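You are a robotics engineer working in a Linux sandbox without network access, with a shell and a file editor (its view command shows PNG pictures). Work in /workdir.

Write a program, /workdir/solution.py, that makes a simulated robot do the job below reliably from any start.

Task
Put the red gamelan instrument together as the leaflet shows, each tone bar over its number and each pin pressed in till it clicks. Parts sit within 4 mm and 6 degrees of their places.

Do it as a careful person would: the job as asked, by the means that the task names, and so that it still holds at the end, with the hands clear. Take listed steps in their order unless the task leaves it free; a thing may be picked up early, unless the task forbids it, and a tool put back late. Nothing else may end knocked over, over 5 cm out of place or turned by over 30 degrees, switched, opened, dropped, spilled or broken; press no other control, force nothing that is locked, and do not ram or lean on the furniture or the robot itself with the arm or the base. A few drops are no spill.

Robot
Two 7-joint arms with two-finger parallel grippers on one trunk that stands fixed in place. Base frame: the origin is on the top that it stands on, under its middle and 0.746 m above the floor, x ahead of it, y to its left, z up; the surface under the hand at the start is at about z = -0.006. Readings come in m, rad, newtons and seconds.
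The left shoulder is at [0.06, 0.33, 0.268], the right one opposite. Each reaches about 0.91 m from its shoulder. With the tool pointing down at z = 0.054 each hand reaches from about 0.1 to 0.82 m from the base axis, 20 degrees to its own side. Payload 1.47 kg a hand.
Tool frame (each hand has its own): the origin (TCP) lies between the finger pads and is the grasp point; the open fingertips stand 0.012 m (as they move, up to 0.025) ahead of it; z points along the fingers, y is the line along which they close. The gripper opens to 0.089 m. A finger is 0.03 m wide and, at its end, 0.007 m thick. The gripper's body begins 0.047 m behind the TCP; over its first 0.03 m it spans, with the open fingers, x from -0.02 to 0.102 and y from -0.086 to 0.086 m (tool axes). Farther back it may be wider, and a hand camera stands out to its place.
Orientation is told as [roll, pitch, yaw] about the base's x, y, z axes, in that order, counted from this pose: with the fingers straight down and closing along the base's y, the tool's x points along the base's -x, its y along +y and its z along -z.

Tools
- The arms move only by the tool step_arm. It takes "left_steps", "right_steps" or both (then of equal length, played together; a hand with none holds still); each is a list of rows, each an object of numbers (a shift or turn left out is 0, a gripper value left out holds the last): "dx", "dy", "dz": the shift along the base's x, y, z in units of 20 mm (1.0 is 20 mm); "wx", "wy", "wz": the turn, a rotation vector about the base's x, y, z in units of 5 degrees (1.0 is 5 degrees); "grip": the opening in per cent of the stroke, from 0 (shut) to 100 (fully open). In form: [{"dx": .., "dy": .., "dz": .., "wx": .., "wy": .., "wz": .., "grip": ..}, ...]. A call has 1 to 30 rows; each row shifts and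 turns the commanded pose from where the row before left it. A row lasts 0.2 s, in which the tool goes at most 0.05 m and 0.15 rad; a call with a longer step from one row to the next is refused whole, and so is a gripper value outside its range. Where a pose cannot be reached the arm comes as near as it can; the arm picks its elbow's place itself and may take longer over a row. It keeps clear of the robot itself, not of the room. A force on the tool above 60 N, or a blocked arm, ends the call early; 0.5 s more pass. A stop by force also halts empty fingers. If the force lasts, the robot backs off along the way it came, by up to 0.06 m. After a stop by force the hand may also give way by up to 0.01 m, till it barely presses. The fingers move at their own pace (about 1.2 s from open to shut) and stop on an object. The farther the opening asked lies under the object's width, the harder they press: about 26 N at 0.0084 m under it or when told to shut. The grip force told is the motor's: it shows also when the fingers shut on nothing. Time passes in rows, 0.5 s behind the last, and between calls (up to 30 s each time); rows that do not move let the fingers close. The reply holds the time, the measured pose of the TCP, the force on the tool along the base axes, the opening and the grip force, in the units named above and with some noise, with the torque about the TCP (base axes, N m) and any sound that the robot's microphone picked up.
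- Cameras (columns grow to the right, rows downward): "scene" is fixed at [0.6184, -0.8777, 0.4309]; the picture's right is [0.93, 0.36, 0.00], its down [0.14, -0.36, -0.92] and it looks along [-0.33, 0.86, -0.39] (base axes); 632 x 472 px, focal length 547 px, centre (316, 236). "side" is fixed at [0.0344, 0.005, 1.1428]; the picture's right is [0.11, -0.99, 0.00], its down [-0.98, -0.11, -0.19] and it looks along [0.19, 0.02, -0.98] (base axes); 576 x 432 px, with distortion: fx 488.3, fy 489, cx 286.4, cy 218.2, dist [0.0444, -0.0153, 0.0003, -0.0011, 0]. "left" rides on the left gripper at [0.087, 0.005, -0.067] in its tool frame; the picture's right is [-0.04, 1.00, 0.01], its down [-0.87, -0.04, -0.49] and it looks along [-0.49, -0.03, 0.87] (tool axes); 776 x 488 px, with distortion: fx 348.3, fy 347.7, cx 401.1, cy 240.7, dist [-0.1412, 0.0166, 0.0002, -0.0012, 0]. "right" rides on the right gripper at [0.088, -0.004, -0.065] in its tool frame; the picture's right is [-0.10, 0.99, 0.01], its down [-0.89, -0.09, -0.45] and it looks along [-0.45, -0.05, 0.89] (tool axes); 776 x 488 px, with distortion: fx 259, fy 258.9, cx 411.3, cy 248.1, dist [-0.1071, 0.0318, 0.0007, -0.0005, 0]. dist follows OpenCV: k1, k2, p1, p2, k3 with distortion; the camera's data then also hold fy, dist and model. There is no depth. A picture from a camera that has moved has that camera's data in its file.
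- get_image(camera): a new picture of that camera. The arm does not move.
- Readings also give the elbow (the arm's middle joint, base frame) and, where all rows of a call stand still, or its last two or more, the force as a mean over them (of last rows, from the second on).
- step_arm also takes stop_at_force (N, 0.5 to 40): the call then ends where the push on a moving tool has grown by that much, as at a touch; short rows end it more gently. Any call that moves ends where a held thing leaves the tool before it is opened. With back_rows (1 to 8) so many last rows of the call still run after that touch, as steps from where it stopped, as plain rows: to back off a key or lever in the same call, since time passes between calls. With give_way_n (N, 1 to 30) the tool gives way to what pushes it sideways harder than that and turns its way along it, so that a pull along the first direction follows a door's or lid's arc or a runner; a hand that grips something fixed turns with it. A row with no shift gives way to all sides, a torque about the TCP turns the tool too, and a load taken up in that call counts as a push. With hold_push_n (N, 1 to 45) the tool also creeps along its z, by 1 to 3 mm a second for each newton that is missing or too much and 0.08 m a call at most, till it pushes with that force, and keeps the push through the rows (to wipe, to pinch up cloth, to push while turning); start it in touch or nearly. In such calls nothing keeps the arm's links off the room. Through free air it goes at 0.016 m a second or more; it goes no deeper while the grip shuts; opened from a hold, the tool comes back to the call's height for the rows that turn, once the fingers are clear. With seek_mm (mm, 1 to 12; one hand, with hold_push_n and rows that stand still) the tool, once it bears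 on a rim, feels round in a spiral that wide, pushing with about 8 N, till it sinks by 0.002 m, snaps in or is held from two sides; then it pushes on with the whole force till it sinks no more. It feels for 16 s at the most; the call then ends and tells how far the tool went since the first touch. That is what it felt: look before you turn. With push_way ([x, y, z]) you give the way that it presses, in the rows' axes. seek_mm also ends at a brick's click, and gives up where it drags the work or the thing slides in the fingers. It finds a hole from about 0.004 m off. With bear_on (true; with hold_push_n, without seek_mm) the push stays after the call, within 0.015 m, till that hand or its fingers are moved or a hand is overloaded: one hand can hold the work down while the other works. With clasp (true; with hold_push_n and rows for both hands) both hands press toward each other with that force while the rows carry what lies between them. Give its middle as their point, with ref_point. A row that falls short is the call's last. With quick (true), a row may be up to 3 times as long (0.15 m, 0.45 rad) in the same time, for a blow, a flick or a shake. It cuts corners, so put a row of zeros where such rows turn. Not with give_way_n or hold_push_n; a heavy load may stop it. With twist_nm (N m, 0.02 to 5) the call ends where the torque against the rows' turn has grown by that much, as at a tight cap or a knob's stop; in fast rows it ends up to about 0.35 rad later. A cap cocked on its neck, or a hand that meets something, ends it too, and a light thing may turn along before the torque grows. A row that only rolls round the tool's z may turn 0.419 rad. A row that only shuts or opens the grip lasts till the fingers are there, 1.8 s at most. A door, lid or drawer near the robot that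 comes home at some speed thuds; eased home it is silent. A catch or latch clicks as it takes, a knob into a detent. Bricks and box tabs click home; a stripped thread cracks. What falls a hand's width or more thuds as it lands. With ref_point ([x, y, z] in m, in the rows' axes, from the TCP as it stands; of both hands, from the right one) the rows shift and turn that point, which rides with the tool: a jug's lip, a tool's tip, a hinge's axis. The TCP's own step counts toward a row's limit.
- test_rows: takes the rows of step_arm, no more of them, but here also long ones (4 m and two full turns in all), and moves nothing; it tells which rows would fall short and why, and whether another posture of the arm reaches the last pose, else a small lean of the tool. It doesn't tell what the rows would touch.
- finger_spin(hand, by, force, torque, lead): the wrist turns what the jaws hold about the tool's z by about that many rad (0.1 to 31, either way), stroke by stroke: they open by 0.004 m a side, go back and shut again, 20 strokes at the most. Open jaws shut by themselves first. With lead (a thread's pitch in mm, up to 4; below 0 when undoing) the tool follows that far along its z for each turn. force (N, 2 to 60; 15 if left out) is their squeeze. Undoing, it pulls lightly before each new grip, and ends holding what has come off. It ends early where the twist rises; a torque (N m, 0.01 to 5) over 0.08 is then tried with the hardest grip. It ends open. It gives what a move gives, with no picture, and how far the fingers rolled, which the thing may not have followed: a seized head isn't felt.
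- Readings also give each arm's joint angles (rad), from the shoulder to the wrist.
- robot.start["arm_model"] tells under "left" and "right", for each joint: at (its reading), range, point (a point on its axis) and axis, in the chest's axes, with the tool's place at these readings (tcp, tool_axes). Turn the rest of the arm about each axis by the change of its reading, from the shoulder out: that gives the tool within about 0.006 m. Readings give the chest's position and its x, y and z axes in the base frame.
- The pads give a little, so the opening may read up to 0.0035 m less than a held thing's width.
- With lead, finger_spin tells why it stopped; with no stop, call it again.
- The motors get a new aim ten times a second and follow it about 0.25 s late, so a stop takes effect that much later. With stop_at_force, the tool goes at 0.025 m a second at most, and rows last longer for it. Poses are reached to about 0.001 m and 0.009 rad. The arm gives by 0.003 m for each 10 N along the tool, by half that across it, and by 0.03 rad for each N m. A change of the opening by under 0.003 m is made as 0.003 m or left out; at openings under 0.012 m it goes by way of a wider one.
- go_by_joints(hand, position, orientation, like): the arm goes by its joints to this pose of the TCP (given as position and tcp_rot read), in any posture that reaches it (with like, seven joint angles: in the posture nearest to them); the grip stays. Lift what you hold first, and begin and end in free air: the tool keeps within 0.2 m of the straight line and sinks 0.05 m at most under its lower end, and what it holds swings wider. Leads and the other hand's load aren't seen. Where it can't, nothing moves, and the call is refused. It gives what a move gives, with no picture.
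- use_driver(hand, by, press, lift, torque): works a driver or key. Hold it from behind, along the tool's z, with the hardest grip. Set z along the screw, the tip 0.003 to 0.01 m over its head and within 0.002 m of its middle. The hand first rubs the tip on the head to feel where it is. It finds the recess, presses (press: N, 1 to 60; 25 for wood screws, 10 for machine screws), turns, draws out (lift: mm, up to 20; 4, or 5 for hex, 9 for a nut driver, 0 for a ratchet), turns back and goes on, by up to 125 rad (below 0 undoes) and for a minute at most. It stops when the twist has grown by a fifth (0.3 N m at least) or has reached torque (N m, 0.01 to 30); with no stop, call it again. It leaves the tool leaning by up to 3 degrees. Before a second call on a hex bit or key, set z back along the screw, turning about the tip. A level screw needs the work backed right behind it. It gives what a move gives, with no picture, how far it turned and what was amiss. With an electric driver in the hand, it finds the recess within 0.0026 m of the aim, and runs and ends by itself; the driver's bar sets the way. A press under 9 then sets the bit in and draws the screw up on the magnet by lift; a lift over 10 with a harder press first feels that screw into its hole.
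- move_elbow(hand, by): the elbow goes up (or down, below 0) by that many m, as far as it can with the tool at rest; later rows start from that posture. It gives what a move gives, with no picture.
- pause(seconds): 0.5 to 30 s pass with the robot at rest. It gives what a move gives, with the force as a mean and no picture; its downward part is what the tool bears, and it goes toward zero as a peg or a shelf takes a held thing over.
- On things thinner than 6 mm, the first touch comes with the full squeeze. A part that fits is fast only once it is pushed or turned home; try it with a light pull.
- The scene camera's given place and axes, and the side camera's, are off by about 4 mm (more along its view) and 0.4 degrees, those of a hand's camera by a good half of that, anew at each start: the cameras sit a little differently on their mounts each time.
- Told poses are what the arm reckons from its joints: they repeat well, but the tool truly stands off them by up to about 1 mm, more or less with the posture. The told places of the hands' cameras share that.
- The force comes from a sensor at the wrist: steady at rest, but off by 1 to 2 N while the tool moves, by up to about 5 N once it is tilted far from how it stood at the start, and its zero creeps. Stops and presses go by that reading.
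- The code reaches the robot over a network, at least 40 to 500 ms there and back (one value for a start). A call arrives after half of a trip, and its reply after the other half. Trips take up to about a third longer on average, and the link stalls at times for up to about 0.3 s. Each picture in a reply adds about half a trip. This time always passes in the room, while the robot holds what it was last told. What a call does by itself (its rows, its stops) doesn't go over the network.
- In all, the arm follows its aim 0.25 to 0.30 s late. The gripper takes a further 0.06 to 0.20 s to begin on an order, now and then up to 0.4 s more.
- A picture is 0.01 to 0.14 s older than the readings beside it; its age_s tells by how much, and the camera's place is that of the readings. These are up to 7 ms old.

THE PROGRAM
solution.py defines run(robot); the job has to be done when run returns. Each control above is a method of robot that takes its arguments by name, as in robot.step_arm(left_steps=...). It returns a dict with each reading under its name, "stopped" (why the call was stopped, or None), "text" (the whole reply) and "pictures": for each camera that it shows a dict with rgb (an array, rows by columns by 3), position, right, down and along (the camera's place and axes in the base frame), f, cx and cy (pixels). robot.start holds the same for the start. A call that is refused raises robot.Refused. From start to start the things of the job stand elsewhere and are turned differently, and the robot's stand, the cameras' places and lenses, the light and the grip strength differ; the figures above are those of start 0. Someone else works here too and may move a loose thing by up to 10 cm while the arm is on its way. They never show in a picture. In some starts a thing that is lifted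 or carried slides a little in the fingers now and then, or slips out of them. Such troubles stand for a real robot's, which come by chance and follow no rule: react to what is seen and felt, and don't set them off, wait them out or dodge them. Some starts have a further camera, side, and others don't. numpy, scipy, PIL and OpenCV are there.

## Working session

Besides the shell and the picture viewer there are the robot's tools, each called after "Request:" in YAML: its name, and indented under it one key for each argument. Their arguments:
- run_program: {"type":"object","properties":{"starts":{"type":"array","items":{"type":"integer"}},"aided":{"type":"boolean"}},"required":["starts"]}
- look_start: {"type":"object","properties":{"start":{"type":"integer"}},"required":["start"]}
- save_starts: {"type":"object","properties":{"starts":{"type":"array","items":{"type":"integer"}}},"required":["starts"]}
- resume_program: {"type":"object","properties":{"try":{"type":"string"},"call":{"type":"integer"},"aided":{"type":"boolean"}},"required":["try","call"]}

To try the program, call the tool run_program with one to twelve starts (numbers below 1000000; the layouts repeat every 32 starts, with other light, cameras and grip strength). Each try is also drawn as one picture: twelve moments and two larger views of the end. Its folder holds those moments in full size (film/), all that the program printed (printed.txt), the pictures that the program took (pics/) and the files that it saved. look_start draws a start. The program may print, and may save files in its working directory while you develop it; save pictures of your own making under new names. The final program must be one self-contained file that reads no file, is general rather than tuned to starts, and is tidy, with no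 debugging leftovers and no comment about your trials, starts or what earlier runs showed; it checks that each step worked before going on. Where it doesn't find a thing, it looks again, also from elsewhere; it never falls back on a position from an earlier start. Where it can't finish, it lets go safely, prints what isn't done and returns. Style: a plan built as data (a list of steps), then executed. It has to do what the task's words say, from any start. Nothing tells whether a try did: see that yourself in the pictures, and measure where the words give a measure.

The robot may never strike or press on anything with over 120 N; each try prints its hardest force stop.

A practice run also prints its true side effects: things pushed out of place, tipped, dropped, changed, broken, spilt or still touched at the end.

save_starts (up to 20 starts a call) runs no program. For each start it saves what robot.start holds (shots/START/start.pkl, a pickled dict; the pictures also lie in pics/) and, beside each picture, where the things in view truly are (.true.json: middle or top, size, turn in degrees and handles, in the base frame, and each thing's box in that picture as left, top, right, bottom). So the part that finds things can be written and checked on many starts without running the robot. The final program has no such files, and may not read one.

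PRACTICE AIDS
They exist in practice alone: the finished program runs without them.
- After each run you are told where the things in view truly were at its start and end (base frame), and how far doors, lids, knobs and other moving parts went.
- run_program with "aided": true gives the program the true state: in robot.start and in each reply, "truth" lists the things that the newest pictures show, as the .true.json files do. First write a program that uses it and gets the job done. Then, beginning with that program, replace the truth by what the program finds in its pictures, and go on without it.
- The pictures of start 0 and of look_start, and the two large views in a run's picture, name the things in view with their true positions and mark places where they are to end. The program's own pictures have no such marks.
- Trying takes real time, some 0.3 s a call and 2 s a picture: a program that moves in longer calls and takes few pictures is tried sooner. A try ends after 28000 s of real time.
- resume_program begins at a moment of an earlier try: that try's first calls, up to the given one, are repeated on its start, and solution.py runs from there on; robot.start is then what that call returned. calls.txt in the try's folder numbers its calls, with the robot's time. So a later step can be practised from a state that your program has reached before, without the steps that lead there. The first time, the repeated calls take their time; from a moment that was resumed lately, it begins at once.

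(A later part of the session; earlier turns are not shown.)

```bash
cd /workdir && cat src/60_body.py src/70_stock.py
```

```text
# --------------------------------------------------------------------------
# Moving and looking
# --------------------------------------------------------------------------

NOWHERE, EMPTY = np.array([[FAR, FAR, FAR, 0]]), 0.0015
WIDE_BERTH, NARROW_BERTH = 0.125, 0.065


class Body:
    """The robot's controls. Moves through free air are checked against the room and the robot."""

    def __init__(self, robot, room):
        self.robot, self.room, self.now, self.heard = robot, room, robot.start, ""
        self.arms = {hand: Arm(hand, robot.start) for hand in HANDS}
        self.loads, self.berth, self.random = dict.fromkeys(HANDS), WIDE_BERTH, np.random.default_rng(0)
        self.mounts = {hand: inv(self.tool(hand)) @ self.look(hand).frame for hand in HANDS}

    def call(self, control, **arguments):
        widths = {hand: self.opening(hand) for hand, load in self.loads.items() if load}
        try:
            self.now = getattr(self.robot, control)(**arguments)
        except self.robot.Refused as refusal:
            raise NoWay(f"{control} was refused: {refusal}") from refusal
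        self.heard += self.now.get("heard") or ""
        for hand, width in widths.items():
            if self.opening(hand) < max(0.7 * width, EMPTY) or f"({hand} hand): the held thing left" in (self.now["stopped"] or ""):
                raise Slip(f"the {self.loads[hand].kind.name} slipped")

    def tool(self, hand):
        rot = Rotation.from_euler("xyz", self.now[f"{hand}_tcp_rot"]).as_matrix()
        return pose(rot @ TOOL_DOWN, self.now[f"{hand}_position"])

    def off_by(self, hand, goal):
        """How far the tool is from that pose; a turn counts by how far it moves the wrist."""
        return norm(twist_between(self.tool(hand), goal) * np.repeat([1, 0.1], 3))

    def joints(self, hand):
        return np.array(self.now[f"{hand}_joint angles"])

    def opening(self, hand):
        return np.clip(self.now[f"{hand}_gripper_width"], 0, STROKE)

    def force(self, hand):
        return np.array(self.now[f"{hand}_contact_force"])

    def bulk(self, hand, q=None):
        """Balls round the arm's links, the hand and its load."""
        q = self.joints(hand)[None] if q is None else q
        balls, load = hand_balls(self.opening(hand)), self.loads[hand]
        if load:
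            balls = np.concatenate([balls, np.c_[load.corners, np.full(8, MM)]])
        return np.concatenate([self.arms[hand].link_balls(q), place_balls(self.arms[hand].chain(q)[0], balls)], 1)

    def gap(self, hand, q, low=False):
        """How clear the postures are of all but the other arm; low leaves out the fingers and the clutter."""
        balls, other = self.bulk(hand, q), self.arms[OTHER[hand]]
        trunk = np.concatenate([MAST, other.column, [[*other.shoulder, self.berth]]])
        floating = balls[:, :13] if low else balls
        if low:
            balls = np.concatenate([balls[:, :13], balls[:, 19:27]], 1)
        own = np.minimum(ball_gap(balls[:, 12:], self.arms[hand].column), ball_gap(balls[:, 12:], balls[:, :5]))
        return np.min([self.room.gap(balls), (floating[..., 2] - floating[..., 3]).min(1) - self.room.ceiling,
                       ball_gap(balls, trunk), own - (0.008 if low else 0.015)], 0)

    def reach(self, hand, stages, low=False):
        """Postures for ways that pass through the stages' poses, and which ways are good."""
        q, good = self.arms[hand].solve(stages[0])
        good &= self.gap(hand, q) > 0.004
        postures = [q]
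        for goals in stages[1:]:
            q = q.copy()
            if good.any():
                q[good], fine = self.arms[hand].solve(goals[good], q[good])
                good[good] = fine & (self.gap(hand, q[good], low) > 0.002) & (np.abs(q - postures[-1])[good].max(1) < 1.3)
            postures.append(q)
        return np.stack(postures, 1), good

    def elbow_may_lag(self, hand, postures):
        """Whether the elbow keeps clear of the walls even if, as the tool glides, the first joint stays behind."""
        lagging = np.c_[postures[:, 0, 0], postures[:, -1, 1:]]
        return self.room.gap(self.arms[hand].link_balls(lagging)[:, :7]) > 0

    def effort(self, hand, postures):
        return np.abs(postures[:, 0] - self.joints(hand)).max(1) + 0.5 * np.abs(postures[:, :, 4]).max(1)

    def hover(self, tools, load=None):
        """The tool poses, raised till the hand and its load are over the clutter."""
        balls = place_balls(tools, hand_balls(STROKE))
        lowest = np.minimum((balls[..., 2] - balls[..., 3]).min(-1), tools[..., 2, 3] - 0.033)
        if load:
            lowest = np.minimum(lowest, carry(tools, load.corners)[..., 2].min(-1))
        return shifted(tools, np.maximum(self.room.ceiling + 0.016 - lowest, 0)[..., None] * EZ)

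    def leg_is_free(self, hand, starts, ends, mind_other):
        """For each leg: whether the joints can go straight, as go_by_joints asks, no nearer to things than its ends."""
        q = np.linspace(starts, ends, 21, axis=1)
        flat = q.reshape(-1, 7)
        gaps = self.gap(hand, flat)
        if mind_other:
            gaps = np.minimum(gaps, ball_gap(self.bulk(hand, flat), self.bulk(OTHER[hand])) - 0.05)
        gaps, way = gaps.reshape(q.shape[:2]), self.arms[hand].chain(flat)[0][:, :3, 3].reshape(len(q), -1, 3)
        return ((gaps.min(1) > np.minimum(gaps[:, [0, -1]].min(1) - 0.002, 0.002))
                & (way[..., 2].min(1) > way[:, [0, -1], 2].min(1) - 0.04)
                & (norm(way - np.linspace(way[:, 0], way[:, -1], 21, axis=1)).max(1) < 0.17))

    def route(self, hand, goal, mind_other, direct=True):
        """Postures that lead to the goal, directly or by way of up to two others."""
        start, arm = self.joints(hand), self.arms[hand]
        if direct and self.leg_is_free(hand, start[None], goal[None], mind_other)[0]:
            return [goal]
        for outreach, spread, count in itertools.product((0.14, -FAR), (0.15, 0.3, 0.5, 0.8), (1, 2)):
            vias = np.linspace(start, goal, count + 2)[1:-1] if count == 1 else np.array([start, goal])
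            vias = vias + spread * (self.random.normal(size=(30, count, 7)) * [1, 1, 0, 1, 0.7, 0.7, 1] - [0, 1, 0, 0, 0, 0, 0])
            vias = np.clip(vias, arm.range[:, 0] + 0.15, arm.range[:, 1] - 0.15)
            ways = np.concatenate([np.tile(start, (30, 1, 1)), vias, np.tile(goal, (30, 1, 1))], 1)
            flat = vias.reshape(-1, 7)
            clear = (self.gap(hand, flat) > 0.02) & (flat[:, 3] > 0.75) & (np.abs(flat[:, 5]) > 0.35) & (arm.outreach(flat) > outreach)
            if mind_other:
                clear &= ball_gap(self.bulk(hand, flat), self.bulk(OTHER[hand])) > 0.07
            ways = ways[clear.reshape(30, count).all(1)]
            for leg in range(count + 1):
                if len(ways):
                    ways = ways[self.leg_is_free(hand, ways[:, leg], ways[:, leg + 1], mind_other)]
            if len(ways):
                return list(ways[np.abs(np.diff(ways, axis=1)).max(2).sum(1).argmin(), 1:])
        raise NoWay(f"the {hand} arm finds no free way")

    def swing(self, hand, q):
        tool = self.arms[hand].chain(q[None])[0][0]
        self.call("go_by_joints", hand=hand, position=tool[:3, 3].tolist(), like=q.tolist(),
                  orientation=Rotation.from_matrix(tool[:3, :3] @ TOOL_DOWN).as_euler("xyz").tolist())
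        if self.now["stopped"]:
            raise Setback(f"the {hand} arm was stopped: {self.now['stopped']}")

    def follow(self, hand, route):
        """Goes from posture to posture; where the robot won't go by its joints, the tool glides along the same way."""
        for q in route:
            try:
                self.swing(hand, q)
            except NoWay:
                if q[5] < STRAIGHT_WRIST:
                    raise
                for tool in self.arms[hand].chain(np.linspace(self.joints(hand), q, 6)[1:])[0]:
                    self.move(hand, tool)
                    if self.off_by(hand, tool) > 0.01:
                        raise

    def park(self, hand, clear_of=NOWHERE, sight=NOWHERE):
        """Folds the arm away over its own foot, clear of these balls and, if it can, of the line of sight."""
        arm = self.arms[hand]
        radius, angle, z = combos((0.22, 0.3), np.arange(-60, 151, 15) * DEGREE, (0.36, 0.56))
        places = arm.shoulder * [1, 1, 0] + radius[:, None] * heading(angle * np.sign(arm.shoulder[1])) + z[:, None] * EZ
        q, _ = arm.solve(pose(TOOL_DOWN, places))
        q[:, 6] = np.clip(self.joints(hand)[6], -2, 2)
        gaps = np.minimum(ball_gap(self.bulk(hand, q), clear_of), ball_gap(self.bulk(hand, q), self.bulk(OTHER[hand])))
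        costs = (np.abs(angle - 0.7) + 2 * radius - z - 20 * np.minimum(gaps, 0.1) + FAR * (self.gap(hand, q) < 0.02)
                 - 8 * np.minimum(ball_gap(self.bulk(hand, q)[:, 8:], sight), 0.05))
        self.rise(hand)
        for goal in top_few(q[gaps > 0.015], -costs[gaps > 0.015], 8):
            with suppress(NoWay):
                return self.follow(hand, self.route(hand, goal, True))
        raise NoWay(f"the {hand} arm cannot get out of the way")

    def travel(self, hand, postures, sight=NOWHERE):
        """Goes to the first posture, with the other arm out of the way of all of them and of the line of sight."""
        self.rise(hand)
        for direct in (True, False, False):
            route = self.route(hand, postures[0], False, direct)
            stops = np.array([self.joints(hand), *route, *postures[1:]])
            balls = self.bulk(hand, np.linspace(stops[:-1], stops[1:], 12).reshape(-1, 7)).reshape(-1, 4)
            other = self.bulk(OTHER[hand])[0]
            if ball_gap(other, balls) < 0.075 or ball_gap(other[8:], sight) < 0:
                self.park(OTHER[hand], balls, sight)
            with suppress(NoWay):
                return self.follow(hand, route)
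        raise NoWay(f"the {hand} arm does not get there")

    def step(self, hand, twist, speed, **options):
        """Shifts and turns the tool's aim evenly; tells why it was stopped, if it was."""
        count = int(np.clip(np.ceil(max(norm(twist[:3]) / (0.2 * speed), norm(twist[3:]) / 0.11)), 1, 30))
        row = dict(zip(("dx", "dy", "dz", "wx", "wy", "wz"), (twist / np.repeat([0.02, 5 * DEGREE], 3) / count).tolist()))
        self.call("step_arm", **{f"{hand}_steps": [row] * count}, **options)
        return self.now["stopped"]

    def glide(self, hand, goal, speed=0.15, **options):
        return self.step(hand, twist_between(self.tool(hand), goal), speed, **options)

    def move(self, hand, goal, speed=0.15, **options):
        """A glide that has to get through."""
        if self.glide(hand, goal, speed, **options):
            raise Setback(f"the {hand} hand was stopped: {self.now['stopped']}")

    def rise(self, hand):
        tool = self.tool(hand)
        goal = self.hover(tool, self.loads[hand])
        if goal[2, 3] > tool[2, 3] + 0.008:
            self.move(hand, goal)

    def grip(self, hand, opening):
        if abs(self.opening(hand) - opening) > 0.001:
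            self.call("step_arm", **{f"{hand}_steps": [{"grip": float(np.clip(100 * opening / STROKE, 0, 100))}]})
        return self.opening(hand)

    def look(self, camera):
        """A new picture, with the robot, the trough and the leaflet marked as standing in its way."""
        solids, balls = list(self.room.screens), [MAST]
        for hand, arm in self.arms.items():
            solids += [Solid(carry(self.tool(hand), corners)) for corners in hand_boxes(self.opening(hand), 0.002)]
            bulk = self.bulk(hand)[0]
            balls += [arm.column, bulk[:13]] + [bulk[19:27]] * (hand != camera)
        view = View(camera, self.robot.get_image(camera=camera)["pictures"][camera], solids, np.concatenate(balls))
        if camera in self.room.camera_fixes:
            view.correct(*self.room.camera_fixes[camera])
        return view

    def sweep(self, hands, target, offsets, across=np.zeros(3)):
        """Pictures of the target from near these offsets from it, if it can be with that line across them."""
        dx, dy, dz, roll = combos((0, -0.05, 0.05, -0.11, 0.11), (0, -0.06, 0.06, -0.13, 0.13), (0, 0.06), around(12))
        aside, options = np.c_[dx, dy, dz], []
        for hand in hands:
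            eyes = target + np.array(offsets)[:, None] + aside
            tools = pose(axes(target - eyes, heading(roll)) @ turn(EX, -0.17), eyes) @ inv(self.mounts[hand])
            postures, good = self.reach(hand, tools)
            good &= self.elbow_may_lag(hand, postures)
            cramp = np.maximum(0.17 - np.min([self.arms[hand].outreach(q) for q in postures.swapaxes(0, 1)], 0), 0)
            costs = (self.effort(hand, postures) + 40 * norm(aside) + 60 * cramp + self.random.random(len(good)) * 0.4
                     + 10 * max(norm((target - self.arms[hand].shoulder)[:2]), 0.45) + 4 * np.abs(tools[0, :, :3, 0] @ across))
            options += [(costs[k], hand, postures[k], tools[:, k]) for k in top_few(np.flatnonzero(good), -costs[good], 2)]
        for _, hand, postures, tools in sorted(options, key=lambda option: option[0]):
            with suppress(NoWay):
                self.travel(hand, postures, np.linspace([*target, 0.12], [*(target + np.mean(offsets, 0)), 0.07], 5))
                views = [self.look(hand)]
                for tool in tools[1:]:
                    self.move(hand, tool)
                    views.append(self.look(hand))
                return views
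        raise NoWay("no camera gets a view of the place")


# --------------------------------------------------------------------------
# Keeping track of the parts
# --------------------------------------------------------------------------

TILES = np.array([(-0.17, 0.14, 0), (-0.15, 0.42, 0), (0.17, 0.42, 0), (0.13, 0.14, 0)])
SIDE = {"left": np.array([1, 1, 1]), "right": np.array([1, -1, 1])}


class Stock:
    """Where the parts were last seen, and the looking that keeps this up to date."""

    def __init__(self, body, room):
        self.body, self.room = body, room
        self.loose, self.overviews = [], []

    @property
    def believed(self):
        return [part for part in self.loose if part.score > part.kind.sure - 0.04]

    def measure_room(self):
        """Finds the furniture and the trough, and takes pictures of the whole table."""
        body, room, views = self.body, self.room, []
        for hand in HANDS:
            views += body.sweep([hand], (0.31, 0.08, 0) * SIDE[hand] + self.jitter(0.02), [(0, 0.04, 0.5) * SIDE[hand]])
        room.find_trough(views)
        views.append(body.look("scene"))
        room.find_furniture(views)
        for hand in HANDS[::-1]:
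            x, y, z = room.trough[:3, 3]
            q, _ = body.arms[hand].solve(pose(TOOL_DOWN, [(x, np.clip(0.05 * SIDE[hand][1], y - 0.12, y + 0.12), z + 0.15)]))
            for q[0, 6] in np.copysign(1.9, body.joints(hand)[6]) * np.array([1, 0, -1]):
                body.travel(hand, q)
                views.append(body.look(hand))
            views += self.scan(TILES * SIDE[hand])
        room.calibrate(views)
        room.find_furniture(views)
        self.overviews = views[3:]
        for view in self.overviews:
            view.block(room.screens)

    def jitter(self, size):
        return self.body.random.uniform(-size, size, 3) * [1, 1, 0]

    def scan(self, tiles, height=0.38):
        """Pictures from above of these places, which are told from the trough's middle."""
        views = []
        for tile in tiles:
            with suppress(NoWay):
                views += self.body.sweep(HANDS, np.append(self.room.trough[:2, 3], self.room.table_z) + tile, [height * EZ])
        return views

    def take_stock(self, kind, views, tries, centre=np.zeros(3), radius=FAR):
        """Brings what is known of this kind's family within the radius in line with the views."""
        def wanted(points):
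            return (norm((points - centre)[..., :2]) < radius) & self.room.on_table(points)

        earlier = [part for part in self.loose if part.kind in kind.family and wanted(part.centre)]
        earlier = {part: near for part in earlier if (near := best_views(views, part.points, kind.view_count))}
        self.loose = [part for part in self.loose if part not in earlier]
        others = [Part(part.kind, part.frame) for part in self.loose + self.room.seated if part.kind in kind.family]
        again = [part.kind.polish(near, part.frame[None]) for part, near in earlier.items()]
        fresh = kind.family[len(kind.family) // 2].find(views, self.room.table_z, wanted, tries, others, again)
        fresh = [Part(part.kind, part.frame, part.score, vague=part.vague) for part in fresh]
        self.loose += fresh
        return fresh

    def views_round(self, part):
        """Close pictures of the part from three sides; for a pin they go along the gaps between the things."""
        along, back = part.frame[:3, 1], self.room.trough[:3, 1]
        across = unit(np.cross(along, EZ) if abs(along[2]) < 0.7 else part.frame[:3, 2] * [1, 1, 0])
        across = self.room.trough[:3, 0] if isinstance(part.kind, Pin) else across
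        outward = back * np.sign(back @ (part.centre - self.room.trough[:3, 3]))
        offsets = -part.kind.view_spread * across, 0.03 * outward, part.kind.view_spread * across
        offsets = [offset + 0.265 * EZ + self.jitter(0.01) for offset in offsets]
        return self.body.sweep(HANDS, part.centre, offsets, along * isinstance(part.kind, Mallet))

    def seek(self, kind, reluctance):
        """Looks till parts of this kind show clearly: where they were, round there, then all over the table."""
        feet = [(MAST[0, :3], 0.08), *((arm.shoulder, 0.095) for arm in self.body.arms.values())]
        sure, deceptive = kind.sure, list(feet)
        for _ in range(30):
            leads = [part for part in self.loose if part.kind is kind
                     and (part.score > sure or all(norm((place - part.centre)[:2]) > radius for place, radius in deceptive))]
            if not leads:
                if sure < kind.enough + 0.03:
                    break
                tiles = np.concatenate([TILES * SIDE[hand] for hand in HANDS])
                self.take_stock(kind, self.scan([tile + self.jitter(0.1) for tile in tiles for _ in range(2)], 0.3), 30)
                sure, deceptive = sure - 0.06, list(feet)
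                continue
            lead = min(leads, key=lambda part: reluctance(part) - 10 * min(part.score, sure))
            deceptive.append((lead.centre, 0.04))
            with suppress(NoWay):
                views = self.views_round(lead)
                clear = [part for part in self.take_stock(kind, views, 4, lead.centre, 0.07) if part.kind is kind and part.score > sure]
                if clear:
                    return clear, views
                if lead.score > sure:
                    self.take_stock(kind, views, 12, lead.centre, 0.2)
            if lead in self.loose:
                self.loose.remove(lead)
        raise Missing(f"no {kind.name} is in sight")

    def sits(self, step, views):
        """Whether the views show the step's part in its seat."""
        return step.kind.sits(views, self.room.trough_drift(views) @ self.room.place(step.seat))

    def inspect(self, step):
        """The same, from new pictures all round the seat; a trough that has been moved is found again."""
        views = self.views_round(Part(step.kind, self.room.place(step.seat)))
        try:
            self.room.follow_trough(views)
        except Setback:
            self.room.follow_trough(self.scan(box([0], (-0.12, 0, 0.12), [0]), 0.45), 0.13)
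            views = self.views_round(Part(step.kind, self.room.place(step.seat)))
        return self.sits(step, views)

    def elbow_room(self, points):
        """How far the bare table top reaches round each of the points."""
        steps = np.arange(-0.9, 0.9, 0.005)
        cells = box(steps, steps, [self.room.table_z]).reshape(len(steps), len(steps), 3)
        bare = np.any([view.sees(cells) & (view.colour(cells) @ (GREEN - RED) > 0.15) for view in self.overviews], 0)
        bare = ndimage.binary_closing(bare) & self.room.on_table(cells, 0.03)
        for part in self.loose:
            bare[tuple(np.searchsorted(steps[:-1], part.points[:, :2].T - 0.0025))] = False
        return ndimage.map_coordinates(0.005 * ndimage.distance_transform_edt(bare), (points[..., :2].T + 0.9) / 0.005, order=1).T
```

```bash
cd /workdir && cat src/80_planner.py src/50_room.py
```

```text
# --------------------------------------------------------------------------
# Choosing grasps and postures. Costs of NEVER or more rule an option out.
# --------------------------------------------------------------------------

NEVER, STANDOFF, LEAST_OPENING, COLUMN_BERTH, LANE = 1000.0, 0.05, 0.0125, 0.115, 0.047
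Way = namedtuple("Way", "cost hand grasp opening postures")
Goal = namedtuple("Goal", "cost tool postures")
Meeting = namedtuple("Meeting", "cost grasp postures")


def backed(tools, by):
    return tools @ pose(at=-by * EZ)


def lean(tools):
    return np.arccos(np.clip(-tools[..., 2, 2], -1, 1))


def eased(width, margin=0.004):
    """The opening that leaves a margin on each side of this width."""
    return np.clip(width + 2 * margin, LEAST_OPENING, STROKE)


def cheapest(options, default=None):
    return min(options, key=lambda option: option[0], default=default)


def hands_gap(*grasps):
    """The gap between two hands, each given by its pose and by the width that it grips."""
    hands = [(tool, eased(width, 0.006)) for tool, width in grasps]
    gap = ball_gap(*(place_balls(tool, hand_balls(opening)[6:]) for tool, opening in hands))
    for (tool, opening), (other, other_opening) in itertools.permutations(hands):
        points = carry(inv(other) @ tool, hand_points(np.array([opening]))[0])
        gap = min(gap, *(Solid(corners).distance(points).min() for corners in hand_boxes(other_opening, 0)))
    return gap


class Planner:
    def __init__(self, body, room, stock):
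        self.body, self.room, self.stock = body, room, stock
        self.misses, self.rests = [], []

    def missed(self, part):
        """How many tries at this part have failed."""
        return sum(norm(miss[:3, 3] - part.points).min() < 0.036 for miss in self.misses) if part else 0

    def crowding(self, tools, openings, part=None, clutter=None):
        """The cost of how near the hand comes to the table and to all things but the part; each miss widens the berth."""
        points, middle = carry(tools, hand_points(openings)), tools[:, :3, 3].mean(0)

        def clearance(parts):
            others = cloud(other for other in parts if other is not part)
            gap, short = finger_clearance(carry(inv(tools), others[norm(others - middle) < 0.09]), openings)
            return np.minimum(gap, KDTree(others).query(points, distance_upper_bound=0.02)[0].min(1) - MM), short

        arms = self.body.arms.values()
        solids = [solid for solid in self.room.fixtures + sum((arm.foot for arm in arms), []) if solid.distance(middle) < 0.14]
        balls = [ball for ball in np.concatenate([MAST] + [arm.column for arm in arms]) if norm(ball[:3] - middle) < 0.16]
        (seated, loose), shorts = zip(clearance(self.room.seated), clearance(self.stock.believed))
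        fixed = np.min([seated] + [solid.distance(points).min(1) for solid in solids]
                       + [norm(points - ball[:3]).min(1) - ball[3] for ball in balls], 0)
        wood = clutter.distance(points).min(1) - 0.002 * self.missed(part) if clutter else FAR
        floor = points[..., 2].min(1) - self.room.table_z
        return (NEVER * ((fixed < -MM) | (floor < 0.3 * MM)) + 4 * np.exp(-np.maximum(fixed, -MM) / 0.002)
                + 5 * np.exp(-np.maximum(loose, 0) / 0.0015) + (np.maximum(*shorts) / 0.003) ** 2
                + np.interp(wood / MM, (-12, -6, -3, 0, 3, 10), (26, 16, 7, 2, 0.6, 0)))

    def descents(self, hand, tools, standoffs, load=None):
        """Postures for coming down by way of the standoffs to the tool poses, and their costs."""
        postures, good = self.body.reach(hand, [self.body.hover(standoffs, load), standoffs, tools], low=True)
        span = np.min([norm(tools[:, :2, 3] - arm.shoulder[:2]) for arm in self.body.arms.values()], 0)
        fold, roll = postures[..., 3].max(1), np.abs(postures[:, -1, 6])
        strain = np.maximum(np.c_[COLUMN_BERTH - span, fold - 3.09, roll - 2.4], 0) @ (500, 20, 4)
        return postures, NEVER * ~good + 0.1 * self.body.effort(hand, postures) + 1.5 * lean(tools) + strain

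    def landing(self, hand, kind, tool_in_part, width, seat):
        """The best way for a hand that holds a part like this to bring it down on the seat."""
        tools = seat @ kind.spins @ tool_in_part
        tools = tools[lean(tools) <= max(lean(tools).min(), 0.6)]
        postures, costs = self.descents(hand, tools, shifted(tools, STANDOFF * EZ), Part(kind, inv(tool_in_part)))
        costs = costs + self.crowding(tools, np.full(len(tools), eased(width)))
        costs = costs + isinstance(kind, Pin) * np.abs(tools[:, :3, 0] @ self.room.trough[:3, 0])
        return Goal(costs.min(), tools[costs.argmin()], postures[costs.argmin()])

    def fittings(self, hand, kind, seat, square_to=EX):
        """The grasps, closing square to that line, with which the hand gets a part to the seat; each with its landing."""
        grasps = kind.grasps[kind.grasps["use"] == FIT]
        askew = np.abs(grasps["tool"][:, :3, 1] @ square_to)
        for grasp in sorted(grasps[askew < askew.min() + 0.01], key=lambda grasp: grasp["cost"]):
            goal = self.landing(hand, kind, grasp["tool"], grasp["width"], seat)
            if goal.cost < NEVER:
                yield grasp, goal

    def allow_for(self, kind, seat):
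        """Each arm gives the other's shoulder a wide berth, unless neither would then get to the seat."""
        self.body.berth = WIDE_BERTH
        if not any(next(self.fittings(hand, kind, seat), None) for hand in HANDS):
            self.body.berth = NARROW_BERTH

    def meeting(self, giver, kind, tool_in_part, width, seat):
        """The grasp with which the other hand takes the part over, and both hands' postures for that."""
        body, taker = self.body, OTHER[giver]
        fittings = ((grasp, goal) for grasp, goal in self.fittings(taker, kind, seat, tool_in_part[:3, 1])
                    if hands_gap((tool_in_part, width), (grasp["tool"], grasp["width"])) > MM)
        places = box((0.3, 0.38), (-0.1, 0, 0.1), self.room.table_z + np.array([0.185, 0.22, 0.28]))
        turns, options = pose(Rotation.random(4000, body.random).as_matrix()), [(NEVER, Meeting(NEVER, None, None))]
        for grasp, goal in itertools.islice(fittings, 2):
            holds = {giver: tool_in_part, taker: grasp["tool"]}
            ease = sum((turns @ hold)[:, :3, 2] @ ((0.15, -0.6, -0.8) * SIDE[hand]) for hand, hold in holds.items())
            frames = shifted(top_few(turns, ease, 30)[:, None], places).reshape(-1, 4, 4)
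            costs, postures = np.linspace(0, 0.5, len(frames)) + 10 * frames[:, 2, 3] + goal.cost, {}
            for hand, hold in holds.items():
                postures[hand], good = body.reach(hand, [backed(frames @ hold, STANDOFF), frames @ hold])
                bend = postures[hand][..., 5].min(1)
                costs += NEVER * ~good + 0.3 * body.effort(hand, postures[hand]) + 2 * (bend < STRAIGHT_WRIST) + 2 * (bend < 0)
            for hand in holds:
                links, other = body.bulk(hand, postures[hand][:, 1])[:, :13], body.bulk(OTHER[hand], postures[OTHER[hand]][:, 1])
                costs += NEVER * (ball_gap(links, other) < 0.02)
            postures = {hand: q[costs.argmin()] for hand, q in postures.items()}
            options.append((costs.min(), Meeting(grasp["cost"] + goal.cost, grasp, postures)))
        return cheapest(options)[1]

    def pickups(self, part, use, clutter):
        """The ways to pick the part up for that use, the best first."""
        grasps = part.kind.grasps[part.kind.grasps["use"] == use]
        grasps = np.repeat(grasps[lean(part.frame @ grasps["tool"]) < 0.8], 2)
        tools, snug = part.frame @ grasps["tool"], np.arange(len(grasps)) % 2
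        openings = eased(grasps["width"], np.where(snug, 0.003, 0.006))
        costs, ways = grasps["cost"] + 0.4 * snug, []
        for miss in self.misses:
            turned = np.minimum(angle_between(tools, miss), angle_between(tools, miss @ HALF_TURN))
            costs += 2.5 * np.exp(-(norm(tools[:, :3, 3] - miss[:3, 3]) / 0.015) ** 2 - (turned / 0.4) ** 2)
        for batch in np.array_split(np.argsort(costs + 1.5 * lean(tools)), len(costs) // 400 + 1):
            bound = min([way.cost + 5 * (use == FIT) + 0.5 for way in ways], default=NEVER)
            if len(batch) and costs[batch].min() < bound:
                costs[batch] += self.crowding(tools[batch], openings[batch], part, clutter)
            batch = batch[costs[batch] < bound]
            for hand in HANDS if len(batch) else []:
                postures, extra = self.descents(hand, tools[batch], backed(tools[batch], STANDOFF))
                ways += [Way(costs[k] + more, hand, grasps[k], openings[k], q) for k, more, q in zip(batch, extra, postures) if more < NEVER]
        return sorted(ways, key=lambda way: way.cost)

    def choose(self, part, seat, clutter):
        """The best way to pick the part up so that it gets to the seat, or at least to a better place."""
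        best, uses = Way(NEVER, *[None] * 4), [(FIT, 0, 120), (PASS, 0.5, 6)] * (seat is not None and not part.vague)
        shifts = len(self.rests) * any(norm(rest - part.centre) < 0.09 for rest in self.rests)
        for use, trouble, tries in [*uses, (SHIFT, part.kind.shift_cost + 3 * shifts, 1)]:
            patience = dict.fromkeys(HANDS, tries)
            for way in self.pickups(part, use, clutter) if trouble < best.cost else []:
                cost, hold = way.cost + trouble, (way.hand, part.kind, way.grasp["tool"], way.grasp["width"], seat)
                if cost < best.cost and patience[way.hand] > 0:
                    onward = 0 if use == SHIFT else (self.landing if use == FIT else self.meeting)(*hold).cost
                    patience[way.hand] -= 1 if onward >= NEVER else 6
                    if onward < NEVER:
                        best = cheapest([best, way._replace(cost=cost + min(onward, 4))])
        return best

    def wedging(self, part, clutter):
        """The hand, and its goal, for getting shut fingers between the trough and a long block that hems the part in."""
        trough, side = self.room.trough, TROUGH_HALF[1] * self.room.scale
        x, y, _ = carry(inv(trough), part.centre)
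        feet = trough @ pose(at=box(x + np.linspace(-0.06, 0.06, 7), [side], [self.room.table_z - trough[2, 3]]))
        feet = feet[(clutter.distance(carry(feet, box((-0.045, 0, 0.045), [LANE], [0.012]))) < 0).all(1)]
        if not (0 < y - side < LANE and len(feet)):
            return None, Goal(NEVER, None, None)
        out, up, yaw, slant = combos(np.arange(9, 26, 1.5) * MM, (0.004, 0.017), around(4), (0.04, -0.13, -0.26))
        tips = feet[:, None] @ pose(turn(EX, slant) @ turn(EZ, yaw) @ TOOL_DOWN, np.c_[0 * out, out, up])
        tools = backed(tips.reshape(-1, 4, 4), tip_reach(0))
        toppling = np.tile(100 * up - 25 * slant, len(feet))
        costs, options = self.crowding(tools, np.zeros(len(tools)), None, clutter) + toppling, []
        for hand in HANDS:
            postures, extra = self.descents(hand, tools, backed(tools, STANDOFF))
            best = np.argmin(costs + extra)
            options.append((hand, Goal((costs + extra)[best], tools[best], postures[best])))
        return min(options, key=lambda option: option[1].cost)

    def resting_place(self, hand, load, attitude):
        """Where to set a load down, with the tool in that attitude: on the bare table, in reach of both hands."""
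        tips = hand_points(np.array([self.body.opening(hand)]))[0]
        lowest = carry(pose(attitude), np.concatenate([load.points, tips]))[:, 2].min()
        tools = level_poses(np.arange(0.1, 0.7, 0.02), np.arange(-0.7, 0.7, 0.025), self.room.table_z - lowest, range(0, 360, 20))
        tools = tools @ pose(attitude)
        footprint = np.concatenate([load.points[::len(load.points) // 30], box((-0.02, 0.02), (-0.035, 0, 0.035), [0.02])])
        room = self.stock.elbow_room(carry(tools, footprint)).min(1)
        spans = np.array([norm(tools[:, :2, 3] - arm.shoulder[:2]) for arm in self.body.arms.values()])
        costs = 0.08 / (room + MM) + 2 * spans.max(0) + np.minimum(60 * np.maximum(np.abs(spans - 0.46) - 0.21, 0), 4).sum(0)
        costs += 2 * norm(tools[:, :2, 3] - self.body.tool(hand)[:2, 3])
        costs += NEVER * ((room < 0.004) | (np.abs(spans[HANDS.index(hand)] - 0.46) > 0.26))
        for shunned in [MAST[5], *self.rests]:
            costs += 3 * np.exp(-(norm(tools[:, :2, 3] - shunned[:2]) / 0.1) ** 2)
        best = np.argsort(costs)[np.unique(np.geomspace(200, 8000, 1500).astype(int)) - 200]
        postures, extra = self.descents(hand, tools[best], shifted(tools[best], STANDOFF * EZ), load)
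        costs = costs[best] + extra
        return Goal(costs.min(), tools[best][costs.argmin()], postures[costs.argmin()])


# --------------------------------------------------------------------------
# The room
# --------------------------------------------------------------------------

WIDE = (30, 20, 14, 10, 6, 3)


def level_poses(xs, ys, z, degrees):
    x, y, yaw = combos(xs, ys, degrees)
    return pose(turn(EZ, yaw * DEGREE), np.c_[x, y, np.full_like(x, z)])


def locate(shape, views, frames, width):
    """The best of these poses of a large thing, slid on the level to where it matches."""
    frames = top_few(frames, shape.match(views[:3], frames, width), 5)
    frames, scores = shape.climb(views, frames, np.geomspace(width, 0.006, 12), LEVEL)
    if scores.max() < 0.25:
        raise Setback("the table, the trough or the leaflet is not in sight")
    return frames[scores.argmax()]


def trace(shape, views, frame, spread, reaches):
    """The frame, shifted, turned on the level and scaled to fit the edges; and their share."""
    def moved(params):
        return pose(turn(EZ, params[3]) @ frame[:3, :3] * (1 + params[4]), frame[:3, 3] + params[:3])

    params, share = fit_edges(views, lambda params, _: carry(moved(params), shape.segments), shape.paint.tint, spread, reaches)
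    return moved(params), share


class Room:
    """The furniture, and the trough with what is fitted to it. Till they are measured, narrow bounds hold."""

    def __init__(self):
        self.trough, self.table, self.page, self.scale, self.table_z = None, None, None, 1.0, 0.0
        self.space = Solid(box((-0.7, 0.64), (-0.8, 0.52), (-1, 2)))
        self.leaflet = Solid(np.concatenate([box((0.46, 1), (-1, 1), [0]), box((0.62, 1), (-1, 1), [0.29])]))
        self.camera_fixes, self.fitted = {}, {}

    @property
    def ceiling(self):
        """Nothing on the table but the leaflet reaches this high."""
        return self.table_z + 0.135 * self.scale

    @property
    def seated(self):
        return [Part(step.kind, self.place(step.seat)) for step in self.fitted.values()]

    @property
    def fixtures(self):
        return [self.leaflet] + [Solid(carry(self.trough, self.scale * corners)) for corners in trough_boxes()]

    @property
    def screens(self):
        """The solids that hide things from the cameras, once these are calibrated."""
        tops = [Solid(np.concatenate([part.corners, part.corners + 0.003 * EZ])) for part in self.seated]
        return self.fixtures[:2] + tops if self.camera_fixes else []

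    def gap(self, balls):
        return (np.minimum(-self.space.distance(balls[..., :3]), self.leaflet.distance(balls[..., :3])) - balls[..., 3]).min(-1)

    def on_table(self, points, margin=0.0):
        return (np.abs(carry(inv(self.table), points)[..., :2]) < np.array(TABLE_HALF) - margin).all(-1)

    def find_trough(self, views):
        frames = level_poses(np.arange(0.2, 0.46, 0.025), np.arange(-0.33, 0.34, 0.03), 0.05, np.arange(-122, -57, 8))
        rough = locate(TROUGH_TOP, views, frames, 0.025)
        scales, x, z = combos(np.arange(0.88, 1.13, 0.02), np.arange(-0.028, 0.029, 0.004), (-0.007, 0, 0.007))
        frames = rough @ pose(at=np.c_[x, 0 * x, z])
        best = TROUGH.match(views, frames @ pose(scales[:, None, None] * np.eye(3)), 0.005).argmax()
        self.trough, self.scale = frames[best], scales[best]
        self.fit_trough(views)

    def fit_trough(self, views):
        """Fits the trough's place and size together with how each hand camera truly sits."""
        def model(params, view):
            fix = nudge(params[5:].reshape(2, 6)[HANDS.index(view.camera)])
            trough = self.trough @ pose(turn(EZ, params[3]) * (self.scale + params[4]), params[:3])
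            return carry(view.frame @ inv(view.frame @ fix) @ trough, TROUGH.segments)

        spread = np.r_[0.01, 0.01, 0.01, 0.03, 0.03, np.tile([0.002, 0.002, 0.003, 0.005, 0.005, 0.005], 2)]
        params, share = fit_edges([v for v in views if v.camera in HANDS], model, TROUGH.paint.tint, spread, (8, 6, 4, 3, 2, 2))
        if share < 0.6:
            raise Setback("the trough does not show clearly")
        self.trough, self.scale = self.trough @ pose(turn(EZ, params[3]), params[:3]), self.scale + params[4]
        self.table_z = self.trough[2, 3] - TROUGH_HEIGHT * self.scale
        return nudge(params[5:].reshape(2, 6))

    def calibrate(self, views):
        """Finds each hand camera's true seat and, from the leaflet's white, its colour cast."""
        paper = carry(self.page, box(np.linspace(-0.19, 0.19, 20), np.linspace(0.01, 0.21, 10), [0.003]))
        for hand, fix in zip(HANDS, self.fit_trough(views)):
            own = [view for view in views if view.camera == hand]
            whites = np.concatenate([view.colour(paper[view.sees(paper)]) for view in own] + [np.ones((1, 3))])
            self.camera_fixes[hand] = fix, np.exp(PAPER - np.median(whites - whites.mean(1, keepdims=True), 0))
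            for view in own:
                view.correct(*self.camera_fixes[hand])

    def find_furniture(self, views):
        """The table, whose far edge and left end have walls near them, and the leaflet on its easel."""
        near = np.arange(-0.09, 0.1, 0.03)
        frames = level_poses(self.trough[0, 3] + near, self.trough[1, 3] + near, self.table_z, np.arange(-12, 13, 3))
        self.table, _ = trace(TABLE, views, locate(TABLE, views, frames, 0.04), (0.03, 0.03, 1e-5, 0.02, 1e-5), WIDE)
        self.space = Solid(carry(self.table, box((-1.1, TABLE_HALF[0] - 0.005), (-0.95, TABLE_HALF[1] + 0.08), (-1, 2))))
        feet = level_poses(np.arange(-0.2, 0.21, 0.02), np.arange(0.15, 0.36, 0.012), -0.05 * self.scale, np.arange(-16, 17, 4))
        frames = np.concatenate([self.trough @ feet @ pose(size * turn(EX, LEAFLET_SLOPE)) for size in (0.98, 1.06)])
        self.page, _ = trace(LEAFLET, views, locate(LEAFLET, views, frames, 0.025), (0.01, 0.01, 0.002, 0.02, 0.05), WIDE)
        face = carry(self.page, LEAFLET.segments[:, 0])
        back = face - 0.02 * unit(self.page[:3, 2] * [1, 1, 0])
        self.leaflet = Solid(np.concatenate([face, back, face - 0.02 * self.page[:3, 1], back * [1, 1, 0] - 0.02 * EZ]))

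    def place(self, frame):
        """A pose that is told in the trough's frame at scale 1, in the room."""
        return self.trough @ pose(frame[:3, :3], self.scale * frame[:3, 3])

    def trough_drift(self, views, reach=0.0):
        """The move that takes the trough to where these views show it: about where it was, or within reach of that.

        Several views can do without the mortises, which the scrolls may cover.
        """
        shape = TROUGH if len(views) == 1 else PLAIN_TROUGH
        frame = known = self.trough @ pose(self.scale * np.eye(3))
        if reach:
            near = np.arange(-reach, reach, 0.02)
            frame = locate(TROUGH_TOP, views, frame @ level_poses(near, near, 0, range(-30, 31, 6)), 0.02)
            frame, _ = trace(shape, views, frame, (0.01, 0.01, 1e-5, 0.03, 1e-5), WIDE[2:])
        seen, share = trace(shape, views, frame, (0.002, 0.002, 1e-5, 0.005, 1e-5), (8, 5, 3, 2))
        if share < 0.32:
            raise Setback("the trough is not where it was")
        return seen @ inv(known)

    def follow_trough(self, views, reach=0.0):
        """Takes over the trough's place from several views, if it has moved by more than they may err."""
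        moved = self.trough_drift(views, reach) @ self.trough
        if norm(carry(moved - self.trough, TROUGH.middles)).max() > 0.0015:
            self.trough = moved


def clutter_heights(views, cells, table_z, levels, part):
    """How high wood or brass may stand on each cell: up to where some view looks past both it and the part."""
    points = cells[..., None, :] + (table_z + levels)[:, None] * EZ
    blocked = np.ones(points.shape[:-1], bool)
    for view in views:
        unsure, cover = points[blocked], np.zeros(view.size[::-1], np.float32)
        cover[tuple(np.clip(view.project(part.points).round().astype(int), 0, view.size - 1).T[::-1])] = 1
        cover = ndimage.grey_closing(cover, int(0.014 * view.focal[0] / norm(part.centre - view.eye)) + 1)
        warmth = cover + view.log @ np.float32(RED - (GREEN + BLUE) / 2)
        blocked[blocked] = ~view.sees(unsure) | (pick(warmth, view.project(unsure)) > 0.12)
        blocked = np.logical_and.accumulate(blocked, -1)
    return np.append(-FAR, levels + 0.003)[blocked.sum(-1)]


class Clutter:
    """The wooden stands and blocks round a part, as a field of distances. A bar lies above its rack."""
    CELL, HALF, TOP = 0.0025, 0.12, 0.06

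    def __init__(self, room, part, views):
        self.origin = np.append(part.centre[:2] - self.HALF, room.table_z)
        steps, levels = np.arange(0, 2 * self.HALF, self.CELL), np.linspace(0.006, 0.025 * room.scale, 6)
        cells = box(steps + self.origin[0], steps + self.origin[1], [0]).reshape(len(steps), len(steps), 3)
        heights = clutter_heights(views, cells, room.table_z, levels, part)
        own = ndimage.binary_fill_holes(KDTree(part.points[:, :2]).query(cells[..., :2])[0] < 0.004)
        trough = np.any([solid.distance(cells) < 0.003 for solid in room.fixtures[:2]], 0)
        heights[own | trough | isinstance(part.kind, Bar)] = -FAR
        full = heights[..., None] > np.arange(0, self.TOP, self.CELL)
        full[0, 0, 0] = True
        outside, inside = ndimage.distance_transform_edt(~full), ndimage.distance_transform_edt(full)
        self.field = self.CELL * np.where(full, 0.5 - inside, outside - 0.5)

    def distance(self, points):
        return ndimage.map_coordinates(self.field, np.moveaxis((points - self.origin) / self.CELL, -1, 0), order=1, cval=FAR)
```

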